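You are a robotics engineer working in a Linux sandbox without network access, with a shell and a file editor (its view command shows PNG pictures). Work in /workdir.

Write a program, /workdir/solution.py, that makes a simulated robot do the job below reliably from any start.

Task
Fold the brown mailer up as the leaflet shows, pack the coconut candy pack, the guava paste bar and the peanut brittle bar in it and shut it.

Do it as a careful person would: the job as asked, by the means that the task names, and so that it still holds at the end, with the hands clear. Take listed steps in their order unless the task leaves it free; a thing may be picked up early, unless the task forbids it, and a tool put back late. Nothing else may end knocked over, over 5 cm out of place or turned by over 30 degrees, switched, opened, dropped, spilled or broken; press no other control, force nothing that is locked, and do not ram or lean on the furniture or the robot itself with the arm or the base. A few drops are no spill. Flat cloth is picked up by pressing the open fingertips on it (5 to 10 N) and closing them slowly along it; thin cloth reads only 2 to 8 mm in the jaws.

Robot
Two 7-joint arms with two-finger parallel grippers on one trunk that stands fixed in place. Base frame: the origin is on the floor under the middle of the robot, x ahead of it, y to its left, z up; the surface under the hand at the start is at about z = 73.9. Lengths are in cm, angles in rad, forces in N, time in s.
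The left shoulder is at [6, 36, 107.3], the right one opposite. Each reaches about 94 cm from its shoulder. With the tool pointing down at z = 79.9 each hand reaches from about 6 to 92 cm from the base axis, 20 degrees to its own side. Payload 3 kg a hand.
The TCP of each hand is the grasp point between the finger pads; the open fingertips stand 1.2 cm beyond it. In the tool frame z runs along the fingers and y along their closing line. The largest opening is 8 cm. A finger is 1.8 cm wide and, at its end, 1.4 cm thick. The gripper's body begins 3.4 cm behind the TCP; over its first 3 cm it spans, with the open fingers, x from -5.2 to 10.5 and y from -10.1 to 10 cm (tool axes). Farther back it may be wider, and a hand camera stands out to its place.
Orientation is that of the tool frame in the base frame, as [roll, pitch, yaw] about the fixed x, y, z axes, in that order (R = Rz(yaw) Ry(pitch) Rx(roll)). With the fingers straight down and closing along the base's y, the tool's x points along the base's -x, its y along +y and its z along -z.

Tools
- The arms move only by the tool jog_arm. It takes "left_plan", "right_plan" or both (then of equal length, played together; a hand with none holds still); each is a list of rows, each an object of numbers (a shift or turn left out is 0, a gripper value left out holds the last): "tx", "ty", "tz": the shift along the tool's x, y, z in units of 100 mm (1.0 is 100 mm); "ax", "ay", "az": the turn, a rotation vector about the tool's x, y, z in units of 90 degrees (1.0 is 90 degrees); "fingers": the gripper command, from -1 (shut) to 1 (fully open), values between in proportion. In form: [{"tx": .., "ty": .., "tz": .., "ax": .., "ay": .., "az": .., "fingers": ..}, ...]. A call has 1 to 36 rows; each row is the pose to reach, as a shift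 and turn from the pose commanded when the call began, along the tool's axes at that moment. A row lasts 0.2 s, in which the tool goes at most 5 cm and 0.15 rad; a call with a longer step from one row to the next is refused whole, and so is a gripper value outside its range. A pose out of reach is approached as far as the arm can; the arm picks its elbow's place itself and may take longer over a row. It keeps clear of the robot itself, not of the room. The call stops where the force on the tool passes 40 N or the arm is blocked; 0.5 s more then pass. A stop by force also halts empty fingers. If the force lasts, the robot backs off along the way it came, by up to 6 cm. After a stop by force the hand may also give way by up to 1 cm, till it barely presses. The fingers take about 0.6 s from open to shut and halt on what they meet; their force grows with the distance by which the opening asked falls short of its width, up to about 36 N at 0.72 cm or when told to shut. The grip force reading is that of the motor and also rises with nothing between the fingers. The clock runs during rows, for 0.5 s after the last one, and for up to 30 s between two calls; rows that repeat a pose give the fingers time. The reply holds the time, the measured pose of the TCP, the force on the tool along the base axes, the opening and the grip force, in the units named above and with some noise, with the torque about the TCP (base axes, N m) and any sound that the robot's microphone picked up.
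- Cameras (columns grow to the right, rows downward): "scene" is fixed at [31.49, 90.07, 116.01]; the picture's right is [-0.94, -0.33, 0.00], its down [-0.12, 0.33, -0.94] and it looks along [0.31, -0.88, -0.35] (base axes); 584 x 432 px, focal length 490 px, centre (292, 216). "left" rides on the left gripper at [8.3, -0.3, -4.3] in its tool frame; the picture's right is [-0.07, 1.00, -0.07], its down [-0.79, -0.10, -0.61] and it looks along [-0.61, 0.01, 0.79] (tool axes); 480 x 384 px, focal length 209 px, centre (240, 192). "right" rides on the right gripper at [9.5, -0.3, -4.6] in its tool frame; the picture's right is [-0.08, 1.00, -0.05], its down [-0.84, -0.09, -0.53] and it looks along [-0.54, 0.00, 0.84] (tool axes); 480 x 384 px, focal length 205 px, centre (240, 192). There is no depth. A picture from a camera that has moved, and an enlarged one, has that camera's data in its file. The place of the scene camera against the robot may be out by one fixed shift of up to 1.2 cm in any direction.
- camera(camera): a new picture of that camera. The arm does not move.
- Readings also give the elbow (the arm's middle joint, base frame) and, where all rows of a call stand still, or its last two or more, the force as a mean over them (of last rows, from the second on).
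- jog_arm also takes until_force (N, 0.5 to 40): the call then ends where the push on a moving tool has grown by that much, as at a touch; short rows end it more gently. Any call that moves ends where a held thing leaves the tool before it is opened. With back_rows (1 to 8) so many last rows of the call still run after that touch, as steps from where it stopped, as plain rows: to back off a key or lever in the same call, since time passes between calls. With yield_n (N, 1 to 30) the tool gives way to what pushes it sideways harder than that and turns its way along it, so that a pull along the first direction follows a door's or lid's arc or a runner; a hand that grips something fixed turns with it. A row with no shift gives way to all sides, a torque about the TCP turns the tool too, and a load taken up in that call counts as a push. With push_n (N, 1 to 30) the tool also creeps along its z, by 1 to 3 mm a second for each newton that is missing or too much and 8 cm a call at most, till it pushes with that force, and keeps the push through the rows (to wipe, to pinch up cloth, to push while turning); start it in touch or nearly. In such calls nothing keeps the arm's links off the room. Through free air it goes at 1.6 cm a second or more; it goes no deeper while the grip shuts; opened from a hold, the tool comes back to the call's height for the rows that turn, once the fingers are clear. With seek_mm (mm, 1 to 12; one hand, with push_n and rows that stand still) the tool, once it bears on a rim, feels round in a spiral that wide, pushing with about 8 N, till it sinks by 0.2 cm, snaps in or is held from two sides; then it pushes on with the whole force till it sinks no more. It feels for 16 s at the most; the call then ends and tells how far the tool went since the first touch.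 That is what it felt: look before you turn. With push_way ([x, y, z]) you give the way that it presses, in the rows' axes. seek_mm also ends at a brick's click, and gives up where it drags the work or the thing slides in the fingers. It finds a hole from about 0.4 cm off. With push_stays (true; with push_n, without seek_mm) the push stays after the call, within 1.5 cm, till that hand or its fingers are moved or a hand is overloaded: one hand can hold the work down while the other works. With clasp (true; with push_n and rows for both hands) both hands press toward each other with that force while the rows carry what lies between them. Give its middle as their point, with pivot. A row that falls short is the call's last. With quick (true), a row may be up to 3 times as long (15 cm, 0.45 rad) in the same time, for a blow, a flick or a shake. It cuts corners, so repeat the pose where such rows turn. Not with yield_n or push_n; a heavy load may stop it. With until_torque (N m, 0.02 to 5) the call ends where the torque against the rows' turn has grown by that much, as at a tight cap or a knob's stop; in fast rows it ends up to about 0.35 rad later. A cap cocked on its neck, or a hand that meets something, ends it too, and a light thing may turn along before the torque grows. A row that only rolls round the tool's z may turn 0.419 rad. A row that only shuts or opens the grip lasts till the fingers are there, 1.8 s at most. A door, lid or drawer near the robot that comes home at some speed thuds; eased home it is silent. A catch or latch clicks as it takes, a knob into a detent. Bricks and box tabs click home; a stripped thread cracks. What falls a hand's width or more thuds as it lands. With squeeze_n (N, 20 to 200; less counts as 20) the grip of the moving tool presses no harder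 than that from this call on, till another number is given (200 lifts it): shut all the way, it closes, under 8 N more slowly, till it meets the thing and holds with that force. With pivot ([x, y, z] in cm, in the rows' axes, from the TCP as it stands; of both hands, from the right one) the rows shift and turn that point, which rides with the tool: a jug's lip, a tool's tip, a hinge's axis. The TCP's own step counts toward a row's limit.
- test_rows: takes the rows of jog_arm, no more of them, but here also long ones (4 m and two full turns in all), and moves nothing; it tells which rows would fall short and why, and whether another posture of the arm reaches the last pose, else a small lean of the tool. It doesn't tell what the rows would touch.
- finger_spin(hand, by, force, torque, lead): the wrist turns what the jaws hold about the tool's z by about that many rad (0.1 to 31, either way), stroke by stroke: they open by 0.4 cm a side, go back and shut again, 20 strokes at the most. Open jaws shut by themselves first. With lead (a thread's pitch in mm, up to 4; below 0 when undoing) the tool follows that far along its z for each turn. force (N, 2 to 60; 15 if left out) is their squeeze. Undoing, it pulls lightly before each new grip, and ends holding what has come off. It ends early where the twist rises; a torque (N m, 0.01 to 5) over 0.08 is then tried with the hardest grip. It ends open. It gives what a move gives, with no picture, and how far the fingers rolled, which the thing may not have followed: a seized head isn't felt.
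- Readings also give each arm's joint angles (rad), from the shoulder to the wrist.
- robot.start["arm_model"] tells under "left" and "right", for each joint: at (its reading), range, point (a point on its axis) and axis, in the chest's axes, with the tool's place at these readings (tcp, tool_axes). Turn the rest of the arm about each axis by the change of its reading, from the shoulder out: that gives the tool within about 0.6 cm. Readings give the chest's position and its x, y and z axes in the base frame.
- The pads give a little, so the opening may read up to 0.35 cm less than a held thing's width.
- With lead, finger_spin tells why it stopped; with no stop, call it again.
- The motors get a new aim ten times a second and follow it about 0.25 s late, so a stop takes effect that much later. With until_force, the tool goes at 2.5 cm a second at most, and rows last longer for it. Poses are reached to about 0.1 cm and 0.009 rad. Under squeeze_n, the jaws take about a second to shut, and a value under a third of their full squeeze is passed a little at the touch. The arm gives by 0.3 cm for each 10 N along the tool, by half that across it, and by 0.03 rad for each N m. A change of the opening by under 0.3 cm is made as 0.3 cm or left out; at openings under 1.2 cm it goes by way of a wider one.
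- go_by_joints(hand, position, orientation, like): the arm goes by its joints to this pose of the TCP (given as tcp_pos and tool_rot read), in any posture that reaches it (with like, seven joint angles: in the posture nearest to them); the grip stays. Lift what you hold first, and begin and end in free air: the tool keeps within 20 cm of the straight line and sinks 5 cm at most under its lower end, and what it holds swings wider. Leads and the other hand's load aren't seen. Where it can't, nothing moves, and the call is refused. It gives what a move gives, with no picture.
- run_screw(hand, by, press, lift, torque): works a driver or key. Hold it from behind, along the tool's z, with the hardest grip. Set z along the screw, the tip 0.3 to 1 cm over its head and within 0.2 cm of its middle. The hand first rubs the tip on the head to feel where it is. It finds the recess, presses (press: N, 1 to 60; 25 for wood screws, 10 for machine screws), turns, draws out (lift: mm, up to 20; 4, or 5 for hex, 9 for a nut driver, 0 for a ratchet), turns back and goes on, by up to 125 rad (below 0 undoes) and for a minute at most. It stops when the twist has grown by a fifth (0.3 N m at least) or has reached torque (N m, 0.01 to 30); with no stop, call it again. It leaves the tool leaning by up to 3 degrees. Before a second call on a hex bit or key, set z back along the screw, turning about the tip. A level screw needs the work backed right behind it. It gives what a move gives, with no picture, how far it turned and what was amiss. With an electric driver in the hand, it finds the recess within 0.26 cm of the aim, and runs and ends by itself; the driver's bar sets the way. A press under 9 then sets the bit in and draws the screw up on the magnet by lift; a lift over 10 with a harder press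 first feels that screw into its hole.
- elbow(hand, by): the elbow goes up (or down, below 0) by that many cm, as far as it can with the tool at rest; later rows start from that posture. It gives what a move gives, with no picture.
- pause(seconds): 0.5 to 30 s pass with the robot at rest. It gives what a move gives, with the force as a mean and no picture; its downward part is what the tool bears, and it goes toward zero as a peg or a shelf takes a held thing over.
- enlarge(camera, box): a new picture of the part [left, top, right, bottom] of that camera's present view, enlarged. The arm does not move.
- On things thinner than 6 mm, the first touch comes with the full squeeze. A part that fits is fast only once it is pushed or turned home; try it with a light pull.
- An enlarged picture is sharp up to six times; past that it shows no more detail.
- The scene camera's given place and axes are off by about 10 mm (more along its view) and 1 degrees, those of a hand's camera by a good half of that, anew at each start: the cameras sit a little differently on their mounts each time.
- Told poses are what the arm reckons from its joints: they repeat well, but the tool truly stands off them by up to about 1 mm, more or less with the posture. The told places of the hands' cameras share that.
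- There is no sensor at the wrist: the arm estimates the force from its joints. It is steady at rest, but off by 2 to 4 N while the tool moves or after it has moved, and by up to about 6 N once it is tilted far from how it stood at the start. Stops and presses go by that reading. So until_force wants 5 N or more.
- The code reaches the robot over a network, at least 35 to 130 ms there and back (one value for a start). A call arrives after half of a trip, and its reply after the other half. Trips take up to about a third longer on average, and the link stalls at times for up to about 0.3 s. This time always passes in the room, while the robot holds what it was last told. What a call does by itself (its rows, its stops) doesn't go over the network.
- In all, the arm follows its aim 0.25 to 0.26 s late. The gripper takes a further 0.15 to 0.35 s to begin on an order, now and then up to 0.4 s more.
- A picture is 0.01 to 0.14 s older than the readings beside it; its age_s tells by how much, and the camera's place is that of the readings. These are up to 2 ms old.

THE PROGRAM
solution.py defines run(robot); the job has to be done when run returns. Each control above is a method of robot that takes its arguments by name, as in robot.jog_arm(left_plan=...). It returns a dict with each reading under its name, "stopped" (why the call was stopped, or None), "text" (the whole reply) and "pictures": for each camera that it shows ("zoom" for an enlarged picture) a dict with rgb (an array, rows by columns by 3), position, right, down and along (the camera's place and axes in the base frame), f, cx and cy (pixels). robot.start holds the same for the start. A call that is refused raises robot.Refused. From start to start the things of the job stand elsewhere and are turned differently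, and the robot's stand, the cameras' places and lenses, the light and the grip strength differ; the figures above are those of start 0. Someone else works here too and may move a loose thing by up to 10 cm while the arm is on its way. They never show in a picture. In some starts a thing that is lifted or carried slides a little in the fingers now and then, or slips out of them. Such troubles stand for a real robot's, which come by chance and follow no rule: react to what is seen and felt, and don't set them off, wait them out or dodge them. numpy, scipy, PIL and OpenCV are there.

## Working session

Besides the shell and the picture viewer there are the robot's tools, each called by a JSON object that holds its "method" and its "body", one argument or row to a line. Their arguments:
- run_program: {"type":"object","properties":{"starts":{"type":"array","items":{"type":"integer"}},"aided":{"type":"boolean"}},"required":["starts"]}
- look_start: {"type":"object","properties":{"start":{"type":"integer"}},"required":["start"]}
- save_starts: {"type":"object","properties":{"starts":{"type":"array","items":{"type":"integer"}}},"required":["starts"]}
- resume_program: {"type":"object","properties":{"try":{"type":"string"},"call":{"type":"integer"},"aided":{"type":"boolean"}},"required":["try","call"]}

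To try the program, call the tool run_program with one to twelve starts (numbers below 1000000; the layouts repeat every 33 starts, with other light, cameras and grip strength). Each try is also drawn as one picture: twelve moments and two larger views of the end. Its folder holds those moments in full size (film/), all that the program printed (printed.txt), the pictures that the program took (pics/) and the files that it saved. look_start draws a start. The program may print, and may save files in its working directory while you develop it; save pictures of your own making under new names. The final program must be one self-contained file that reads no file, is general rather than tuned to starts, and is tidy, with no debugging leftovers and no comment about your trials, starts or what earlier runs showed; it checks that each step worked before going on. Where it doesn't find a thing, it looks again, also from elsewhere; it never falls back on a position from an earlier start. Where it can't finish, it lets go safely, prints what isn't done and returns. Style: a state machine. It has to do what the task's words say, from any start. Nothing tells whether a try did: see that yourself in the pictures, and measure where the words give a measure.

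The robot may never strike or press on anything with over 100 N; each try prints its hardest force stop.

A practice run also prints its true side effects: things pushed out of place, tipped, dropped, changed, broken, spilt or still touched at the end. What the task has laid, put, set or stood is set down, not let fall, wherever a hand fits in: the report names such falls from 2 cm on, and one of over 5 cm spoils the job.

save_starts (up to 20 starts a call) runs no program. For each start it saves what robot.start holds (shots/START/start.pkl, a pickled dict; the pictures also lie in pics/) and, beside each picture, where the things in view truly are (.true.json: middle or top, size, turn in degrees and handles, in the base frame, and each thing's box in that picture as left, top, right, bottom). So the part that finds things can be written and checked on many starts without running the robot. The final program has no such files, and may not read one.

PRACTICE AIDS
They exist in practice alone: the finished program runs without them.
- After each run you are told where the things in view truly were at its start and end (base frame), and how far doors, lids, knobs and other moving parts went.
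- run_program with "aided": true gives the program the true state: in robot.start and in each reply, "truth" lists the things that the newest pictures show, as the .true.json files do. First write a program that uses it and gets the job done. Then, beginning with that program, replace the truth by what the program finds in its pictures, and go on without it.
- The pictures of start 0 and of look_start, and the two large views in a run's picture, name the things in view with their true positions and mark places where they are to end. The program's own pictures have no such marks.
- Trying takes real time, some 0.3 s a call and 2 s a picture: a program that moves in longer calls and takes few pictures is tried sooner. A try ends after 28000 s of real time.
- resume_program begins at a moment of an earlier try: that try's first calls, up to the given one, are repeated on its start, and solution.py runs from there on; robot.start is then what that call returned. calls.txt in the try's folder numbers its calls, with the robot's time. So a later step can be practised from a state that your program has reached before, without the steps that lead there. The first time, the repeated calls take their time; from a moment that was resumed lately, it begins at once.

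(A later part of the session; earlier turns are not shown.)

{"method": "run_program", "body": {
  "starts": [80,96,84,93,67,85,89,77],
  "aided": true
}}

```text
start 80: the program ran to its end; ended at 139 s after 90 calls; force stops 0; side effects: none; picture: runs/118_start80/film.png
truly, at the start (base frame, cm): brown mailer middle [57.0, -20.9, 73.4], turned -26.0 degrees; coconut candy pack middle [46.6, -54.4, 74.1]; brown mailer inside top [57.2, -20.5, 73.5], turned -26.0 degrees; guava paste bar middle [30.6, 34.8, 74.1], turned -108.0 degrees; peanut brittle bar middle [58.1, -44.5, 74.1], turned -99.0 degrees; brown mailer left front ear middle [42.2, -24.1, 73.4], turned to -0.0 degrees (shut 90.0, open 0.0); brown mailer left lid wing middle [54.7, 0.8, 73.4], turned to 0.0 degrees (shut 90.0, open 0.0); brown mailer front wall middle [53.0, -29.4, 73.4], turned to 0.0 degrees (shut 90.0, open 0.0); brown mailer left back ear middle [50.2, -7.4, 73.4], turned to 0.0 degrees (shut 90.0, open 0.0); brown mailer left inner wall middle [37.5, -11.5, 73.4], turned to 0.0 degrees (shut 90.0, open 0.0); brown mailer left wall top middle [41.1, -13.3, 73.4], turned to 0.0 degrees (shut 90.0, open 0.0); brown mailer left outer wall middle [44.8, -15.0, 73.4], turned to -0.0 degrees (shut 90.0, open 0.0); brown mailer right front ear middle [63.9, -34.5, 73.4], turned to -0.0 degrees (shut 90.0, open 0.0); brown mailer lid middle [65.1, -4.1, 73.4], turned to -0.0 degrees (shut 90.0, open 0.0); brown mailer back wall middle [61.1, -12.4, 73.4], turned to -0.0 degrees (shut 90.0, open 0.0); brown mailer tuck flap middle [68.9, 3.9, 73.4], turned to -0.0 degrees (shut 90.0, open 0.0)
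truly, at the end (base frame, cm): brown mailer middle [57.0, -20.9, 73.4], turned -26.0 degrees; coconut candy pack middle [46.6, -54.4, 74.1]; brown mailer inside top [57.2, -20.5, 73.5], turned -26.0 degrees; guava paste bar middle [30.6, 34.8, 74.1], turned -108.0 degrees; peanut brittle bar middle [58.1, -44.5, 74.1], turned -99.0 degrees; leaflet middle [64.1, 42.0, 86.5], turned -62.0 degrees
truly, parts that move: brown mailer left front ear turns from 90 (shut) to 0 (open) degrees: -0 at the start, -0 to -0 on the way, -0 at the end; brown mailer left lid wing turns from 90 (shut) to 0 (open) degrees: 0 at the start, 0 to 0 on the way, 0 at the end; brown mailer front wall turns from 90 (shut) to 0 (open) degrees: 0 at the start, 0 to 0 on the way, 0 at the end; brown mailer left back ear turns from 90 (shut) to 0 (open) degrees: 0 at the start, 0 to 0 on the way, 0 at the end; brown mailer left inner wall turns from 90 (shut) to 0 (open) degrees: 0 at the start, 0 to 0 on the way, 0 at the end; brown mailer left wall top turns from 90 (shut) to 0 (open) degrees: 0 at the start, 0 to 0 on the way, 0 at the end; brown mailer left outer wall turns from 90 (shut) to 0 (open) degrees: -0 at the start, -0 to -0 on the way, -0 at the end; brown mailer right front ear turns from 90 (shut) to 0 (open) degrees: -0 at the start, -0 to -0 on the way, -0 at the end
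park_sweet: left hand out of reach, approached as far as the arm can: row 1 (row 1: the arm would meet the robot's body; short by 1.3 cm and 0.0 rad)
park_sweet: left hand out of reach, approached as far as the arm can: row 1 (row 1: the arm would meet the robot's body; short by 1.3 cm and 0.0 rad)
park_sweet: left hand out of reach, approached as far as the arm can: row 1 (row 1: the arm would meet the robot's body; short by 1.3 cm and 0.0 rad)
park_sweet: left hand out of reach, approached as far as the arm can: row 1 (row 1: the arm would meet the robot's body; short by 1.3 cm and 0.0 rad)
Not done: back wall, left ears, right ears, left wall, right wall, coconut candy pack, guava paste bar, peanut brittle bar, left wing, right wing, lid.

start 96: the program ran to its end; ended at 909 s after 436 calls; force stops 0; side effects: none; picture: runs/118_start96/film.png
truly, at the start (base frame, cm): brown mailer middle [43.8, 2.9, 75.0], turned -113.0 degrees; coconut candy pack middle [54.4, -29.3, 75.7]; brown mailer inside top [44.1, 2.8, 75.2], turned -113.0 degrees; guava paste bar middle [65.7, -31.4, 75.8], turned -128.0 degrees; peanut brittle bar middle [40.4, 38.6, 75.8], turned 136.0 degrees; brown mailer left inner wall middle [52.3, 22.9, 75.0], turned to 0.0 degrees (shut 90.0, open 0.0); brown mailer left wall top middle [50.7, 19.2, 75.0], turned to 0.0 degrees (shut 90.0, open 0.0); brown mailer left back ear middle [57.0, 10.3, 75.0], turned to 0.0 degrees (shut 90.0, open 0.0); brown mailer left outer wall middle [49.1, 15.4, 75.0], turned to -0.0 degrees (shut 90.0, open 0.0); leaflet middle [72.7, 40.2, 88.2], turned -60.0 degrees; brown mailer right lid wing middle [56.4, -14.9, 75.0], turned to 0.0 degrees (shut 90.0, open 0.0); brown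 mailer left lid wing middle [65.4, 6.2, 75.0], turned to 0.0 degrees (shut 90.0, open 0.0); brown mailer left front ear middle [40.0, 17.6, 75.0], turned to -0.0 degrees (shut 90.0, open 0.0); brown mailer right back ear middle [47.6, -11.8, 75.0], turned to 0.0 degrees (shut 90.0, open 0.0); brown mailer back wall middle [52.4, -0.8, 75.0], turned to -0.0 degrees (shut 90.0, open 0.0); brown mailer tuck flap middle [69.1, -7.9, 75.0], turned to -0.0 degrees (shut 90.0, open 0.0)
truly, at the end (base frame, cm): brown mailer right wall top middle [44.9, -15.5, 82.6], turned to 89.2 degrees (shut 90.0, open 0.0); brown mailer left wall top middle [43.6, 3.5, 82.6], turned to 87.7 degrees (shut 90.0, open 0.0); brown mailer right lid wing middle [44.9, -14.4, 79.7], turned to 95.5 degrees (shut 90.0, open 0.0); brown mailer left lid wing middle [43.8, 2.4, 79.7], turned to 95.4 degrees (shut 90.0, open 0.0); brown mailer right outer wall middle [44.9, -15.8, 78.8], turned to 89.6 degrees (shut 90.0, open 0.0); brown mailer right inner wall middle [44.8, -15.1, 78.9], turned to 90.2 degrees (shut 90.0, open 0.0); brown mailer left outer wall middle [43.5, 3.9, 78.8], turned to 89.6 degrees (shut 90.0, open 0.0); brown mailer left inner wall middle [43.6, 3.1, 78.9], turned to 91.7 degrees (shut 90.0, open 0.0); brown mailer lid middle [44.2, -6.0, 82.5], turned to 89.6 degrees (shut 90.0, open 0.0); brown mailer front wall middle [38.5, -6.4, 78.8], turned to 89.3 degrees (shut 90.0, open 0.0); brown mailer back wall middle [49.8, -5.6, 78.8], turned to 91.0 degrees (shut 90.0, open 0.0)
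truly, parts that move: brown mailer left inner wall turns from 90 (shut) to 0 (open) degrees: 0 at the start, 0 to 111 on the way, 91.7 at the end; brown mailer left wall top turns from 90 (shut) to 0 (open) degrees: 0 at the start, -0.2 to 90.2 on the way, 87.7 at the end; brown mailer left back ear turns from 90 (shut) to 0 (open) degrees: 0 at the start, -70.9 to 154.7 on the way, 89.5 at the end; brown mailer left outer wall turns from 90 (shut) to 0 (open) degrees: -0 at the start, -0.8 to 90.4 on the way, 89.6 at the end; brown mailer right lid wing turns from 90 (shut) to 0 (open) degrees: 0 at the start, 0 to 162.9 on the way, 95.5 at the end; brown mailer left lid wing turns from 90 (shut) to 0 (open) degrees: 0 at the start, 0 to 163.3 on the way, 95.4 at the end; brown mailer left front ear turns from 90 (shut) to 0 (open) degrees: -0 at the start, -0 to 149.6 on the way, 89.5 at the end; brown mailer right back ear turns from 90 (shut) to 0 (open) degrees: 0 at the start, -70.9 to 152.8 on the way, 89.5 at the end
lift_front: the right hand has missed the front wall
fold_ears: right hand out of reach, approached as far as the arm can: row 1 (row 1: the arm would meet the other arm; short by 1.6 cm and 0.0 rad)
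The mailer is packed and shut.

start 84: the program ran to its end; ended at 791 s after 377 calls; force stops 1, the hardest at 41 N; side effects: none; picture: runs/118_start84/film.png
truly, at the start (base frame, cm): brown mailer middle [52.1, -16.3, 74.6], turned 5.0 degrees; coconut candy pack middle [62.3, -42.7, 75.3]; brown mailer inside top [52.0, -15.9, 74.7], turned 5.0 degrees; guava paste bar middle [36.8, 29.1, 75.2], turned -102.0 degrees; peanut brittle bar middle [45.7, -46.9, 75.3], turned 146.0 degrees; brown mailer lid middle [50.4, 2.3, 74.6], turned to -0.0 degrees (shut 90.0, open 0.0); brown mailer tuck flap middle [49.6, 11.1, 74.6], turned to -0.0 degrees (shut 90.0, open 0.0); brown mailer left lid wing middle [39.0, 1.2, 74.6], turned to 0.0 degrees (shut 90.0, open 0.0); brown mailer back wall middle [51.2, -6.9, 74.6], turned to -0.0 degrees (shut 90.0, open 0.0); brown mailer right lid wing middle [61.9, 3.3, 74.6], turned to 0.0 degrees (shut 90.0, open 0.0); brown mailer left back ear middle [39.3, -8.1, 74.6], turned to 0.0 degrees (shut 90.0, open 0.0); brown mailer right back ear middle [63.2, -6.0, 74.6], turned to 0.0 degrees (shut 90.0, open 0.0); brown mailer front wall middle [52.9, -25.6, 74.6], turned to 0.0 degrees (shut 90.0, open 0.0); brown mailer left front ear middle [40.9, -26.6, 74.6], turned to -0.0 degrees (shut 90.0, open 0.0); brown mailer right front ear middle [64.9, -24.4, 74.6], turned to -0.0 degrees (shut 90.0, open 0.0); brown mailer left outer wall middle [38.5, -17.5, 74.6], turned to -0.0 degrees (shut 90.0, open 0.0)
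truly, at the end (base frame, cm): brown mailer right wall top middle [43.7, -11.4, 82.1], turned to 88.0 degrees (shut 90.0, open 0.0); brown mailer left wall top middle [43.7, 7.7, 82.1], turned to 89.3 degrees (shut 90.0, open 0.0); brown mailer right outer wall middle [43.7, -11.7, 78.3], turned to 89.6 degrees (shut 90.0, open 0.0); brown mailer left lid wing middle [43.8, 6.5, 79.2], turned to 96.9 degrees (shut 90.0, open 0.0); brown mailer right inner wall middle [43.7, -11.0, 78.4], turned to 91.5 degrees (shut 90.0, open 0.0); brown mailer left outer wall middle [43.7, 8.0, 78.3], turned to 89.6 degrees (shut 90.0, open 0.0); brown mailer left inner wall middle [43.7, 7.3, 78.4], turned to 90.1 degrees (shut 90.0, open 0.0); brown mailer lid middle [43.7, -1.9, 81.9], turned to 90.4 degrees (shut 90.0, open 0.0); brown mailer tuck flap middle [38.3, -1.9, 78.4], turned to 89.3 degrees (shut 90.0, open 0.0); brown mailer front wall middle [38.0, -1.9, 78.3], turned to 89.3 degrees (shut 90.0, open 0.0); brown mailer back wall middle [49.3, -1.8, 78.3], turned to 91.0 degrees (shut 90.0, open 0.0)
truly, parts that move: brown mailer lid turns from 90 (shut) to 0 (open) degrees: -0 at the start, -85.2 to 90.4 on the way, 90.4 at the end; brown mailer tuck flap turns from 90 (shut) to 0 (open) degrees: -0 at the start, -0.3 to 114.2 on the way, 89.3 at the end; brown mailer left lid wing turns from 90 (shut) to 0 (open) degrees: 0 at the start, 0 to 165.7 on the way, 96.9 at the end; brown mailer back wall turns from 90 (shut) to 0 (open) degrees: -0 at the start, -0 to 160.1 on the way, 91 at the end; brown mailer right lid wing turns from 90 (shut) to 0 (open) degrees: 0 at the start, 0 to 161.9 on the way, 94.4 at the end; brown mailer left back ear turns from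 90 (shut) to 0 (open) degrees: 0 at the start, -70.6 to 152.4 on the way, 89.5 at the end; brown mailer right back ear turns from 90 (shut) to 0 (open) degrees: 0 at the start, -70.6 to 154.3 on the way, 89.5 at the end; brown mailer front wall turns from 90 (shut) to 0 (open) degrees: 0 at the start, -43 to 90.3 on the way, 89.3 at the end
The mailer is packed and shut.

start 93: the program ran to its end; ended at 854 s after 406 calls; force stops 0; side effects: none; picture: runs/118_start93/film.png
truly, at the start (base frame, cm): brown mailer middle [54.0, 7.5, 73.2], turned -94.0 degrees; coconut candy pack middle [69.5, -26.6, 73.9]; brown mailer inside top [54.4, 7.5, 73.3], turned -94.0 degrees; guava paste bar middle [42.5, 33.2, 73.9], turned -142.0 degrees; peanut brittle bar middle [48.9, -25.9, 73.9], turned 79.0 degrees; brown mailer left wall top middle [55.3, 25.2, 73.2], turned to 0.0 degrees (shut 90.0, open 0.0); brown mailer left inner wall middle [55.6, 29.2, 73.2], turned to 0.0 degrees (shut 90.0, open 0.0); brown mailer left outer wall middle [55.0, 21.1, 73.2], turned to -0.0 degrees (shut 90.0, open 0.0); brown mailer left front ear middle [45.6, 20.2, 73.2], turned to -0.0 degrees (shut 90.0, open 0.0); brown mailer left back ear middle [64.1, 18.9, 73.2], turned to 0.0 degrees (shut 90.0, open 0.0); brown mailer right inner wall middle [52.5, -14.1, 73.2], turned to 0.0 degrees (shut 90.0, open 0.0); brown mailer right wall top middle [52.8, -10.1, 73.2], turned to 0.0 degrees (shut 90.0, open 0.0); brown mailer front wall middle [44.7, 8.2, 73.2], turned to 0.0 degrees (shut 90.0, open 0.0); brown mailer left lid wing middle [73.4, 17.7, 73.2], turned to 0.0 degrees (shut 90.0, open 0.0); brown mailer right outer wall middle [53.1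, -6.0, 73.2], turned to -0.0 degrees (shut 90.0, open 0.0); brown mailer back wall middle [63.4, 6.9, 73.2], turned to -0.0 degrees (shut 90.0, open 0.0)
truly, at the end (base frame, cm): brown mailer right wall top middle [45.5, -11.2, 80.7], turned to 88.4 degrees (shut 90.0, open 0.0); brown mailer left wall top middle [45.4, 7.8, 80.7], turned to 89.8 degrees (shut 90.0, open 0.0); brown mailer left lid wing middle [45.5, 6.7, 77.8], turned to 96.0 degrees (shut 90.0, open 0.0); brown mailer right outer wall middle [45.5, -11.5, 77.0], turned to 89.6 degrees (shut 90.0, open 0.0); brown mailer right inner wall middle [45.5, -10.8, 77.0], turned to 91.1 degrees (shut 90.0, open 0.0); brown mailer left outer wall middle [45.4, 8.2, 77.0], turned to 89.6 degrees (shut 90.0, open 0.0); brown mailer left inner wall middle [45.4, 7.5, 77.0], turned to 89.7 degrees (shut 90.0, open 0.0); brown mailer lid middle [45.4, -1.7, 80.6], turned to 90.2 degrees (shut 90.0, open 0.0); brown mailer tuck flap middle [40.0, -1.7, 77.0], turned to 89.5 degrees (shut 90.0, open 0.0); brown mailer front wall middle [39.7, -1.7, 76.9], turned to 89.3 degrees (shut 90.0, open 0.0); brown mailer back wall middle [51.0, -1.7, 76.9], turned to 91.0 degrees (shut 90.0, open 0.0)
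truly, parts that move: brown mailer left wall top turns from 90 (shut) to 0 (open) degrees: 0 at the start, 0 to 99.5 on the way, 89.8 at the end; brown mailer left inner wall turns from 90 (shut) to 0 (open) degrees: 0 at the start, 0 to 99.8 on the way, 89.7 at the end; brown mailer left outer wall turns from 90 (shut) to 0 (open) degrees: -0 at the start, -1.6 to 90.3 on the way, 89.6 at the end; brown mailer left front ear turns from 90 (shut) to 0 (open) degrees: -0 at the start, -0 to 150.4 on the way, 89.5 at the end; brown mailer left back ear turns from 90 (shut) to 0 (open) degrees: 0 at the start, -69.1 to 155.7 on the way, 89.5 at the end; brown mailer right inner wall turns from 90 (shut) to 0 (open) degrees: 0 at the start, 0 to 110 on the way, 91.1 at the end; brown mailer right wall top turns from 90 (shut) to 0 (open) degrees: 0 at the start, -0.2 to 89.9 on the way, 88.4 at the end; brown mailer front wall turns from 90 (shut) to 0 (open) degrees: 0 at the start, -42.8 to 90.7 on the way, 89.3 at the end
fold_ears: left hand out of reach, approached as far as the arm can: row 1 (row 1: the arm would meet the other arm; short by 2.8 cm and 0.0 rad)
The mailer is packed and shut.

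start 67: the program ran to its end; ended at 831 s after 390 calls; force stops 0; side effects: none; picture: runs/118_start67/film.png
truly, at the start (base frame, cm): brown mailer middle [59.9, -7.8, 73.9], turned 5.0 degrees; coconut candy pack middle [68.8, -39.0, 74.6]; brown mailer inside top [59.9, -7.4, 74.1], turned 5.0 degrees; guava paste bar middle [40.4, 30.0, 74.6], turned -162.0 degrees; peanut brittle bar middle [44.9, -47.0, 74.6], turned -93.0 degrees; brown mailer tuck flap middle [57.4, 19.7, 73.9], turned to -0.0 degrees (shut 90.0, open 0.0); brown mailer lid middle [58.2, 10.8, 73.9], turned to -0.0 degrees (shut 90.0, open 0.0); brown mailer right lid wing middle [69.7, 11.8, 73.9], turned to 0.0 degrees (shut 90.0, open 0.0); brown mailer back wall middle [59.0, 1.6, 73.9], turned to -0.0 degrees (shut 90.0, open 0.0); brown mailer right back ear middle [71.0, 2.6, 73.9], turned to 0.0 degrees (shut 90.0, open 0.0); brown mailer left lid wing middle [46.8, 9.7, 73.9], turned to 0.0 degrees (shut 90.0, open 0.0); brown mailer left back ear middle [47.1, 0.4, 73.9], turned to 0.0 degrees (shut 90.0, open 0.0); brown mailer right outer wall middle [73.4, -6.5, 73.9], turned to -0.0 degrees (shut 90.0, open 0.0); brown mailer left front ear middle [48.8, -18.1, 73.9], turned to -0.0 degrees (shut 90.0, open 0.0); leaflet middle [90.9, 34.0, 87.0], turned -89.0 degrees; brown mailer right wall top middle [77.5, -6.1, 73.9], turned to 0.0 degrees (shut 90.0, open 0.0)
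truly, at the end (base frame, cm): brown mailer right wall top middle [46.2, -11.1, 81.4], turned to 88.5 degrees (shut 90.0, open 0.0); brown mailer left wall top middle [45.8, 7.9, 81.4], turned to 89.3 degrees (shut 90.0, open 0.0); brown mailer left lid wing middle [46.0, 7.0, 78.5], turned to 93.3 degrees (shut 90.0, open 0.0); brown mailer left outer wall middle [45.8, 8.3, 77.7], turned to 89.6 degrees (shut 90.0, open 0.0); brown mailer right inner wall middle [46.1, -10.7, 77.7], turned to 90.9 degrees (shut 90.0, open 0.0); brown mailer left inner wall middle [45.8, 7.6, 77.7], turned to 90.2 degrees (shut 90.0, open 0.0); brown mailer lid middle [46.0, -1.6, 81.3], turned to 90.7 degrees (shut 90.0, open 0.0); brown mailer tuck flap middle [40.6, -1.7, 77.7], turned to 89.0 degrees (shut 90.0, open 0.0); brown mailer front wall middle [40.3, -1.7, 77.6], turned to 89.3 degrees (shut 90.0, open 0.0); brown mailer back wall middle [51.5, -1.5, 77.7], turned to 91.0 degrees (shut 90.0, open 0.0)
truly, parts that move: brown mailer tuck flap turns from 90 (shut) to 0 (open) degrees: -0 at the start, -0 to 114.3 on the way, 89 at the end; brown mailer lid turns from 90 (shut) to 0 (open) degrees: -0 at the start, -84.7 to 90.7 on the way, 90.7 at the end; brown mailer right lid wing turns from 90 (shut) to 0 (open) degrees: 0 at the start, 0 to 164.4 on the way, 96.7 at the end; brown mailer back wall turns from 90 (shut) to 0 (open) degrees: -0 at the start, -0 to 160.3 on the way, 91 at the end; brown mailer right back ear turns from 90 (shut) to 0 (open) degrees: 0 at the start, -71.1 to 152.1 on the way, 89.5 at the end; brown mailer left lid wing turns from 90 (shut) to 0 (open) degrees: 0 at the start, 0 to 163.1 on the way, 93.3 at the end; brown mailer left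 back ear turns from 90 (shut) to 0 (open) degrees: 0 at the start, -71.1 to 154.9 on the way, 89.5 at the end; brown mailer right outer wall turns from 90 (shut) to 0 (open) degrees: -0 at the start, -0.4 to 90.3 on the way, 89.6 at the end
lift_front: the left hand has missed the front wall
The mailer is packed and shut.

start 85: the program ran to its end; ended at 823 s after 378 calls; force stops 0; side effects: none; picture: runs/118_start85/film.png
truly, at the start (base frame, cm): brown mailer middle [67.3, 6.6, 74.6], turned 120.0 degrees; coconut candy pack middle [81.1, -29.5, 75.3]; brown mailer inside top [66.9, 6.4, 74.8], turned 120.0 degrees; guava paste bar middle [55.6, -38.1, 75.4], turned 84.0 degrees; peanut brittle bar middle [55.6, 33.8, 75.2], turned -132.0 degrees; brown mailer right inner wall middle [56.4, 25.4, 74.6], turned to 0.0 degrees (shut 90.0, open 0.0); brown mailer right wall top middle [58.4, 21.9, 74.6], turned to 0.0 degrees (shut 90.0, open 0.0); brown mailer right back ear middle [53.2, 12.4, 74.6], turned to 0.0 degrees (shut 90.0, open 0.0); brown mailer right outer wall middle [60.4, 18.4, 74.6], turned to -0.0 degrees (shut 90.0, open 0.0); brown mailer right lid wing middle [45.4, 7.2, 74.6], turned to 0.0 degrees (shut 90.0, open 0.0); brown mailer left lid wing middle [57.0, -12.6, 74.6], turned to 0.0 degrees (shut 90.0, open 0.0); brown mailer right front ear middle [69.2, 21.7, 74.6], turned to -0.0 degrees (shut 90.0, open 0.0); brown mailer tuck flap middle [43.5, -7.2, 74.6], turned to -0.0 degrees (shut 90.0, open 0.0); brown mailer back wall middle [59.1, 1.9, 74.6], turned to -0.0 degrees (shut 90.0, open 0.0); brown mailer lid middle [51.1, -2.7, 74.6], turned to -0.0 degrees (shut 90.0, open 0.0); brown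 mailer left back ear middle [65.3, -8.4, 74.6], turned to 0.0 degrees (shut 90.0, open 0.0)
truly, at the end (base frame, cm): brown mailer middle [49.4, 3.0, 74.6], turned -99.0 degrees; coconut candy pack middle [49.5, 1.9, 75.6]; guava paste bar middle [49.4, 2.2, 77.4], turned 82.0 degrees; peanut brittle bar middle [49.4, 3.6, 79.0], turned -99.0 degrees; brown mailer left wall top middle [50.8, 12.4, 82.1], turned to 88.5 degrees (shut 90.0, open 0.0); brown mailer right wall top middle [47.9, -6.5, 82.1], turned to 88.6 degrees (shut 90.0, open 0.0); brown mailer left lid wing middle [50.8, 11.3, 79.2], turned to 94.7 degrees (shut 90.0, open 0.0); brown mailer left outer wall middle [50.9, 12.7, 78.4], turned to 89.6 degrees (shut 90.0, open 0.0); brown mailer left inner wall middle [50.8, 12.0, 78.4], turned to 91.0 degrees (shut 90.0, open 0.0); brown mailer right lid wing middle [48.2, -5.3, 79.3], turned to 96.7 degrees (shut 90.0, open 0.0); brown mailer right outer wall middle [47.8, -6.8, 78.4], turned to 89.6 degrees (shut 90.0, open 0.0); brown mailer right inner wall middle [47.9, -6.1, 78.4], turned to 90.9 degrees (shut 90.0, open 0.0); brown mailer lid middle [49.4, 2.9, 82.0], turned to 89.9 degrees (shut 90.0, open 0.0); brown mailer tuck flap middle [44.0, 3.8, 78.5], turned to 89.8 degrees (shut 90.0, open 0.0); brown mailer front wall middle [43.7, 3.8, 78.3], turned to 89.3 degrees (shut 90.0, open 0.0); brown mailer back wall middle [54.9, 2.1, 78.4], turned to 91.0 degrees (shut 90.0, open 0.0)
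truly, parts that move: brown mailer right inner wall turns from 90 (shut) to 0 (open) degrees: 0 at the start, 0 to 102.3 on the way, 90.9 at the end; brown mailer right wall top turns from 90 (shut) to 0 (open) degrees: 0 at the start, 0 to 99.6 on the way, 88.6 at the end; brown mailer right back ear turns from 90 (shut) to 0 (open) degrees: 0 at the start, -68.4 to 152 on the way, 89.5 at the end; brown mailer right outer wall turns from 90 (shut) to 0 (open) degrees: -0 at the start, -1.4 to 90.3 on the way, 89.6 at the end; brown mailer right lid wing turns from 90 (shut) to 0 (open) degrees: 0 at the start, 0 to 165.1 on the way, 96.7 at the end; brown mailer left lid wing turns from 90 (shut) to 0 (open) degrees: 0 at the start, 0 to 167 on the way, 94.7 at the end; brown mailer right front ear turns from 90 (shut) to 0 (open) degrees: -0 at the start, -0 to 149.4 on the way, 89.5 at the end; brown mailer tuck flap turns from 90 (shut) to 0 (open) degrees: -0 at the start, -0.4 to 114.3 on the way, 89.8 at the end
The mailer is packed and shut.

start 89: the program ran to its end; ended at 779 s after 361 calls; force stops 0; side effects: none; picture: runs/118_start89/film.png
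truly, at the start (base frame, cm): brown mailer middle [36.3, -12.8, 73.3], turned -91.0 degrees; coconut candy pack middle [77.0, -32.7, 74.0]; brown mailer inside top [36.7, -12.8, 73.5], turned -91.0 degrees; guava paste bar middle [44.4, 29.1, 74.0], turned -73.0 degrees; peanut brittle bar middle [50.1, -53.5, 73.9], turned -176.0 degrees; brown mailer left lid wing middle [55.1, -1.7, 73.3], turned to 0.0 degrees (shut 90.0, open 0.0); brown mailer left back ear middle [45.8, -1.0, 73.3], turned to 0.0 degrees (shut 90.0, open 0.0); brown mailer right inner wall middle [35.7, -34.5, 73.3], turned to 0.0 degrees (shut 90.0, open 0.0); brown mailer lid middle [54.9, -13.2, 73.3], turned to -0.0 degrees (shut 90.0, open 0.0); brown mailer right wall top middle [35.8, -30.5, 73.3], turned to 0.0 degrees (shut 90.0, open 0.0); brown mailer tuck flap middle [63.8, -13.4, 73.3], turned to -0.0 degrees (shut 90.0, open 0.0); brown mailer back wall middle [45.7, -13.0, 73.3], turned to -0.0 degrees (shut 90.0, open 0.0); brown mailer right outer wall middle [35.9, -26.4, 73.3], turned to -0.0 degrees (shut 90.0, open 0.0); brown mailer left wall top middle [36.7, 4.9, 73.3], turned to 0.0 degrees (shut 90.0, open 0.0); brown mailer left outer wall middle [36.6, 0.8, 73.3], turned to -0.0 degrees (shut 90.0, open 0.0); brown mailer left inner wall middle [36.8, 8.9, 73.3], turned to 0.0 degrees (shut 90.0, open 0.0)
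truly, at the end (base frame, cm): brown mailer right wall top middle [40.4, -11.6, 80.8], turned to 88.1 degrees (shut 90.0, open 0.0); brown mailer left wall top middle [40.7, 7.4, 80.8], turned to 89.9 degrees (shut 90.0, open 0.0); brown mailer right lid wing middle [40.6, -10.5, 77.9], turned to 96.3 degrees (shut 90.0, open 0.0); brown mailer left lid wing middle [40.9, 6.2, 77.9], turned to 97.6 degrees (shut 90.0, open 0.0); brown mailer right inner wall middle [40.4, -11.2, 77.1], turned to 91.3 degrees (shut 90.0, open 0.0); brown mailer left outer wall middle [40.7, 7.8, 77.1], turned to 89.6 degrees (shut 90.0, open 0.0); brown mailer left inner wall middle [40.7, 7.0, 77.1], turned to 89.6 degrees (shut 90.0, open 0.0); brown mailer lid middle [40.6, -2.1, 80.7], turned to 90.5 degrees (shut 90.0, open 0.0); brown mailer front wall middle [34.9, -2.0, 77.0], turned to 89.3 degrees (shut 90.0, open 0.0); brown mailer back wall middle [46.1, -2.2, 77.1], turned to 91.0 degrees (shut 90.0, open 0.0)
truly, parts that move: brown mailer left lid wing turns from 90 (shut) to 0 (open) degrees: 0 at the start, 0 to 166.1 on the way, 97.6 at the end; brown mailer left back ear turns from 90 (shut) to 0 (open) degrees: 0 at the start, -69.8 to 152.8 on the way, 89.5 at the end; brown mailer right inner wall turns from 90 (shut) to 0 (open) degrees: 0 at the start, 0 to 100.3 on the way, 91.3 at the end; brown mailer lid turns from 90 (shut) to 0 (open) degrees: -0 at the start, -84.2 to 90.5 on the way, 90.5 at the end; brown mailer right wall top turns from 90 (shut) to 0 (open) degrees: 0 at the start, -0.1 to 89.7 on the way, 88.1 at the end; brown mailer tuck flap turns from 90 (shut) to 0 (open) degrees: -0 at the start, -0 to 114 on the way, 89.1 at the end; brown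 mailer back wall turns from 90 (shut) to 0 (open) degrees: -0 at the start, -0 to 159.9 on the way, 91 at the end; brown mailer right outer wall turns from 90 (shut) to 0 (open) degrees: -0 at the start, -0.4 to 90.4 on the way, 89.6 at the end
The mailer is packed and shut.

start 77: the program ran to its end; ended at 814 s after 382 calls; force stops 0; side effects: none; picture: runs/118_start77/film.png
truly, at the start (base frame, cm): brown mailer middle [43.4, 2.5, 74.2], turned -116.0 degrees; coconut candy pack middle [63.5, -41.3, 74.9]; brown mailer inside top [43.8, 2.4, 74.4], turned -116.0 degrees; guava paste bar middle [41.8, 30.6, 74.9], turned -33.0 degrees; peanut brittle bar middle [59.2, -31.0, 74.9], turned 159.0 degrees; leaflet middle [73.6, 40.0, 87.3], turned -95.0 degrees; brown mailer left inner wall middle [53.0, 22.0, 74.2], turned to 0.0 degrees (shut 90.0, open 0.0); brown mailer left wall top middle [51.2, 18.4, 74.2], turned to 0.0 degrees (shut 90.0, open 0.0); brown mailer left back ear middle [57.0, 9.3, 74.2], turned to 0.0 degrees (shut 90.0, open 0.0); brown mailer left outer wall middle [49.4, 14.7, 74.2], turned to -0.0 degrees (shut 90.0, open 0.0); brown mailer left lid wing middle [65.1, 4.7, 74.2], turned to 0.0 degrees (shut 90.0, open 0.0); brown mailer right lid wing middle [55.0, -16.0, 74.2], turned to 0.0 degrees (shut 90.0, open 0.0); brown mailer left front ear middle [40.4, 17.4, 74.2], turned to -0.0 degrees (shut 90.0, open 0.0); brown mailer right back ear middle [46.4, -12.3, 74.2], turned to 0.0 degrees (shut 90.0, open 0.0); brown mailer back wall middle [51.9, -1.6, 74.2], turned to -0.0 degrees (shut 90.0, open 0.0); brown mailer tuck flap middle [68.1, -9.6, 74.2], turned to -0.0 degrees (shut 90.0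, open 0.0)
truly, at the end (base frame, cm): brown mailer right wall top middle [39.4, -11.2, 81.7], turned to 88.3 degrees (shut 90.0, open 0.0); brown mailer left wall top middle [39.4, 7.9, 81.7], turned to 89.3 degrees (shut 90.0, open 0.0); brown mailer right outer wall middle [39.4, -11.5, 78.0], turned to 89.6 degrees (shut 90.0, open 0.0); brown mailer left lid wing middle [39.5, 6.8, 78.8], turned to 96.1 degrees (shut 90.0, open 0.0); brown mailer right inner wall middle [39.4, -10.8, 78.1], turned to 91.1 degrees (shut 90.0, open 0.0); brown mailer left outer wall middle [39.4, 8.2, 78.0], turned to 89.6 degrees (shut 90.0, open 0.0); brown mailer left inner wall middle [39.4, 7.5, 78.0], turned to 90.1 degrees (shut 90.0, open 0.0); brown mailer lid middle [39.4, -1.6, 81.6], turned to 90.4 degrees (shut 90.0, open 0.0); brown mailer tuck flap middle [34.0, -1.6, 78.1], turned to 89.3 degrees (shut 90.0, open 0.0); brown mailer front wall middle [33.7, -1.6, 78.0], turned to 89.3 degrees (shut 90.0, open 0.0); brown mailer back wall middle [45.0, -1.6, 78.0], turned to 91.0 degrees (shut 90.0, open 0.0)
truly, parts that move: brown mailer left inner wall turns from 90 (shut) to 0 (open) degrees: 0 at the start, 0 to 98.6 on the way, 90.1 at the end; brown mailer left wall top turns from 90 (shut) to 0 (open) degrees: 0 at the start, 0 to 99.5 on the way, 89.3 at the end; brown mailer left back ear turns from 90 (shut) to 0 (open) degrees: 0 at the start, -71.5 to 155.5 on the way, 89.5 at the end; brown mailer left outer wall turns from 90 (shut) to 0 (open) degrees: -0 at the start, -1.5 to 90.3 on the way, 89.6 at the end; brown mailer left lid wing turns from 90 (shut) to 0 (open) degrees: 0 at the start, 0 to 163.8 on the way, 96.1 at the end; brown mailer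 right lid wing turns from 90 (shut) to 0 (open) degrees: 0 at the start, 0 to 165.2 on the way, 96.9 at the end; brown mailer left front ear turns from 90 (shut) to 0 (open) degrees: -0 at the start, -0 to 149.8 on the way, 89.5 at the end; brown mailer right back ear turns from 90 (shut) to 0 (open) degrees: 0 at the start, -71.5 to 154 on the way, 89.5 at the end
The mailer is packed and shut.
```

```bash
cd /workdir && cat > dev/odd.sh <<'E'
#!/bin/bash
# usage: odd.sh PREFIX -> only the unusual lines of those runs
for d in /workdir/runs/$1*/; do echo "== $(basename $d) $(grep -E '^(work|END)' $d/log.txt | cut -c1-60 | tr '\n' ' ' | sed 's/  */ /g')"
grep -E '^ +(!|TROUBLE)|Error|BARE' $d/log.txt | grep -v "'heard': 'click[, clik]*'}" | grep -v "roll_wall.*left the tool" | grep -v "look.*'row 1'}" | sed 's/ hand out of reach, approached as far as the arm can//; s/; the commanded pose is now the measured one//; s/ (the readings are from after the stop)//; s/ (1 is at the shoulder)//' | cut -c1-170
done
E
bash dev/odd.sh 118
```

```text
== 118_start67 work [ 46 -2 -90] [ 45.79 -1.5 -90. ] left END #390 t831 real1805 
   TROUBLE 65 lift_front>pinch the left hand has missed the front wall FW=39
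   ! 68 recover {'left': 'row 2 (row 2: joint 5, 6 at its end; short by 3.0 cm and 0.0 rad)'}
   ! 69 recover {'left': 'row 1 (row 1: joint 5, 6 at its end; short by 3.0 cm and 0.017 rad)'}
   ! 70 recover {'left': 'row 1 (row 1: joint 5, 6 at its end; short by 2.9 cm and 0.017 rad)'}
   ! 71 recover {'left': 'row 1 (row 1: joint 5, 6 at its end; short by 2.7 cm and 0.017 rad)'}
== 118_start77 work [ 38 -2 -90] [ 35.37 -4.77 -86. ] left END #382 t814 real1781 
BARE 246 0.011
== 118_start80 work [ 41 -2 -90] [ 36.82 -2.77 -86. ] left END #90 t139 real124 
   ! 33 pick {'left': "row 4 (row 4: the arm would meet the robot's body; short by 1.3 cm and 0.0 rad)"}
   ! 34 pick {'left': "row 1 (row 1: the arm would meet the robot's body; short by 1.3 cm and 0.0 rad)"}
   ! 35 pick {'left': "row 1 (row 1: the arm would meet the robot's body; short by 1.3 cm and 0.0 rad)"}
   ! 36 pick {'left': "row 1 (row 1: the arm would meet the robot's body; short by 1.3 cm and 0.0 rad)"}
   TROUBLE 36 park_sweet>pick>go>move left: row 1 (row 1: the arm would meet the robot's body; short by 1.3 cm and 0.0 rad) 
   ! 50 pick {'left': "row 4 (row 4: the arm would meet the robot's body; short by 1.2 cm and 0.0 rad)"}
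   ! 51 pick {'left': "row 1 (row 1: the arm would meet the robot's body; short by 1.3 cm and 0.0 rad)"}
   ! 52 pick {'left': "row 1 (row 1: the arm would meet the robot's body; short by 1.3 cm and 0.0 rad)"}
   ! 53 pick {'left': "row 1 (row 1: the arm would meet the robot's body; short by 1.3 cm and 0.0 rad)"}
   TROUBLE 53 park_sweet>pick>go>move left: row 1 (row 1: the arm would meet the robot's body; short by 1.3 cm and 0.0 rad) 
   ! 67 pick {'left': "row 4 (row 4: the arm would meet the robot's body; short by 1.2 cm and 0.0 rad)"}
   ! 68 pick {'left': "row 1 (row 1: the arm would meet the robot's body; short by 1.3 cm and 0.0 rad)"}
   ! 69 pick {'left': "row 1 (row 1: the arm would meet the robot's body; short by 1.3 cm and 0.0 rad)"}
   ! 70 pick {'left': "row 1 (row 1: the arm would meet the robot's body; short by 1.3 cm and 0.0 rad)"}
   TROUBLE 70 park_sweet>pick>go>move left: row 1 (row 1: the arm would meet the robot's body; short by 1.3 cm and 0.0 rad) 
   ! 84 pick {'left': "row 4 (row 4: the arm would meet the robot's body; short by 1.2 cm and 0.0 rad)"}
   ! 85 pick {'left': "row 1 (row 1: the arm would meet the robot's body; short by 1.3 cm and 0.0 rad)"}
   ! 86 pick {'left': "row 1 (row 1: the arm would meet the robot's body; short by 1.3 cm and 0.0 rad)"}
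   ! 87 pick {'left': "row 1 (row 1: the arm would meet the robot's body; short by 1.3 cm and 0.0 rad)"}
   TROUBLE 87 park_sweet>pick>go>move left: row 1 (row 1: the arm would meet the robot's body; short by 1.3 cm and 0.0 rad) 
== 118_start84 work [ 44 -2 -90] [ 32.64 -5.5 -90. ] left END #377 t791 real1762 
   ! 242 pick {'stopped': 'stopped in row 4 (right hand): the held thing left the tool'}
   ! 317 pinch {'stopped': 'stopped in row 1 (left hand): the force on the tool passed its limit at 41 N'}
== 118_start85 work [ 49 4 -98] [ 52.19 4.01 -98. ] right END #378 t823 real1800 
   ! 56 rise {'right': 'row 6 (row 6: the arm is stretched; short by 1.8 cm and 0.0 rad)'}
   ! 57 rise {'right': 'row 1 (row 1: the arm is stretched; short by 1.0 cm and 0.0 rad)'}
   ! 58 rise {'right': 'row 1 (row 1: the arm is stretched; short by 0.8 cm and 0.0 rad)'}
   ! 59 rise {'right': 'row 1 (row 1: the arm is stretched; short by 0.7 cm and 0.0 rad)'}
== 118_start89 work [ 41 -2 -90] [ 39.38 -9.5 -90. ] left END #361 t779 real1689 
   ! 228 pick {'stopped': 'stopped in row 4 (right hand): the held thing left the tool'}
== 118_start93 work [ 46 -2 -90] [ 46.47 -2.77 -86. ] left END #406 t854 real1797 
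   ! 153 fold_front_ear {'left': 'row 13 (row 13: the arm would meet the other arm; short by 0.6 cm and 0.0 rad)'}
   ! 154 fold_front_ear {'left': 'row 1 (row 1: the arm would meet the other arm; short by 1.3 cm and 0.0 rad)'}
   ! 155 fold_front_ear {'left': 'row 1 (row 1: the arm would meet the other arm; short by 2.1 cm and 0.0 rad)'}
   ! 156 fold_front_ear {'left': 'row 1 (row 1: the arm would meet the other arm; short by 2.8 cm and 0.0 rad)'}
   TROUBLE 156 fold_ears>fold_front_ear>go>move left: row 1 (row 1: the arm would meet the other arm; short by 2.8 cm and 0.0 rad) BW=90 LFE=113
BARE 271 0.054
== 118_start96 work [ 45 -6 -86] [ 39.81 1.5 -90. ] right END #436 t909 real1906 
   TROUBLE 100 lift_front>pinch the right hand has missed the front wall FW=44
   ! 185 fold_front_ear {'right': 'row 15 (row 15: the arm would meet the other arm; short by 0.8 cm and 0.0 rad)'}
   ! 186 fold_front_ear {'right': 'row 1 (row 1: the arm would meet the other arm; short by 1.6 cm and 0.0 rad)'}
   ! 187 fold_front_ear {'right': 'row 1 (row 1: the arm would meet the other arm; short by 1.6 cm and 0.0 rad)'}
   ! 188 fold_front_ear {'right': 'row 1 (row 1: the arm would meet the other arm; short by 1.6 cm and 0.0 rad)'}
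   TROUBLE 188 fold_ears>fold_front_ear>go>move right: row 1 (row 1: the arm would meet the other arm; short by 1.6 cm and 0.0 rad) BW=91 RFE=128
BARE 303 0.008
```

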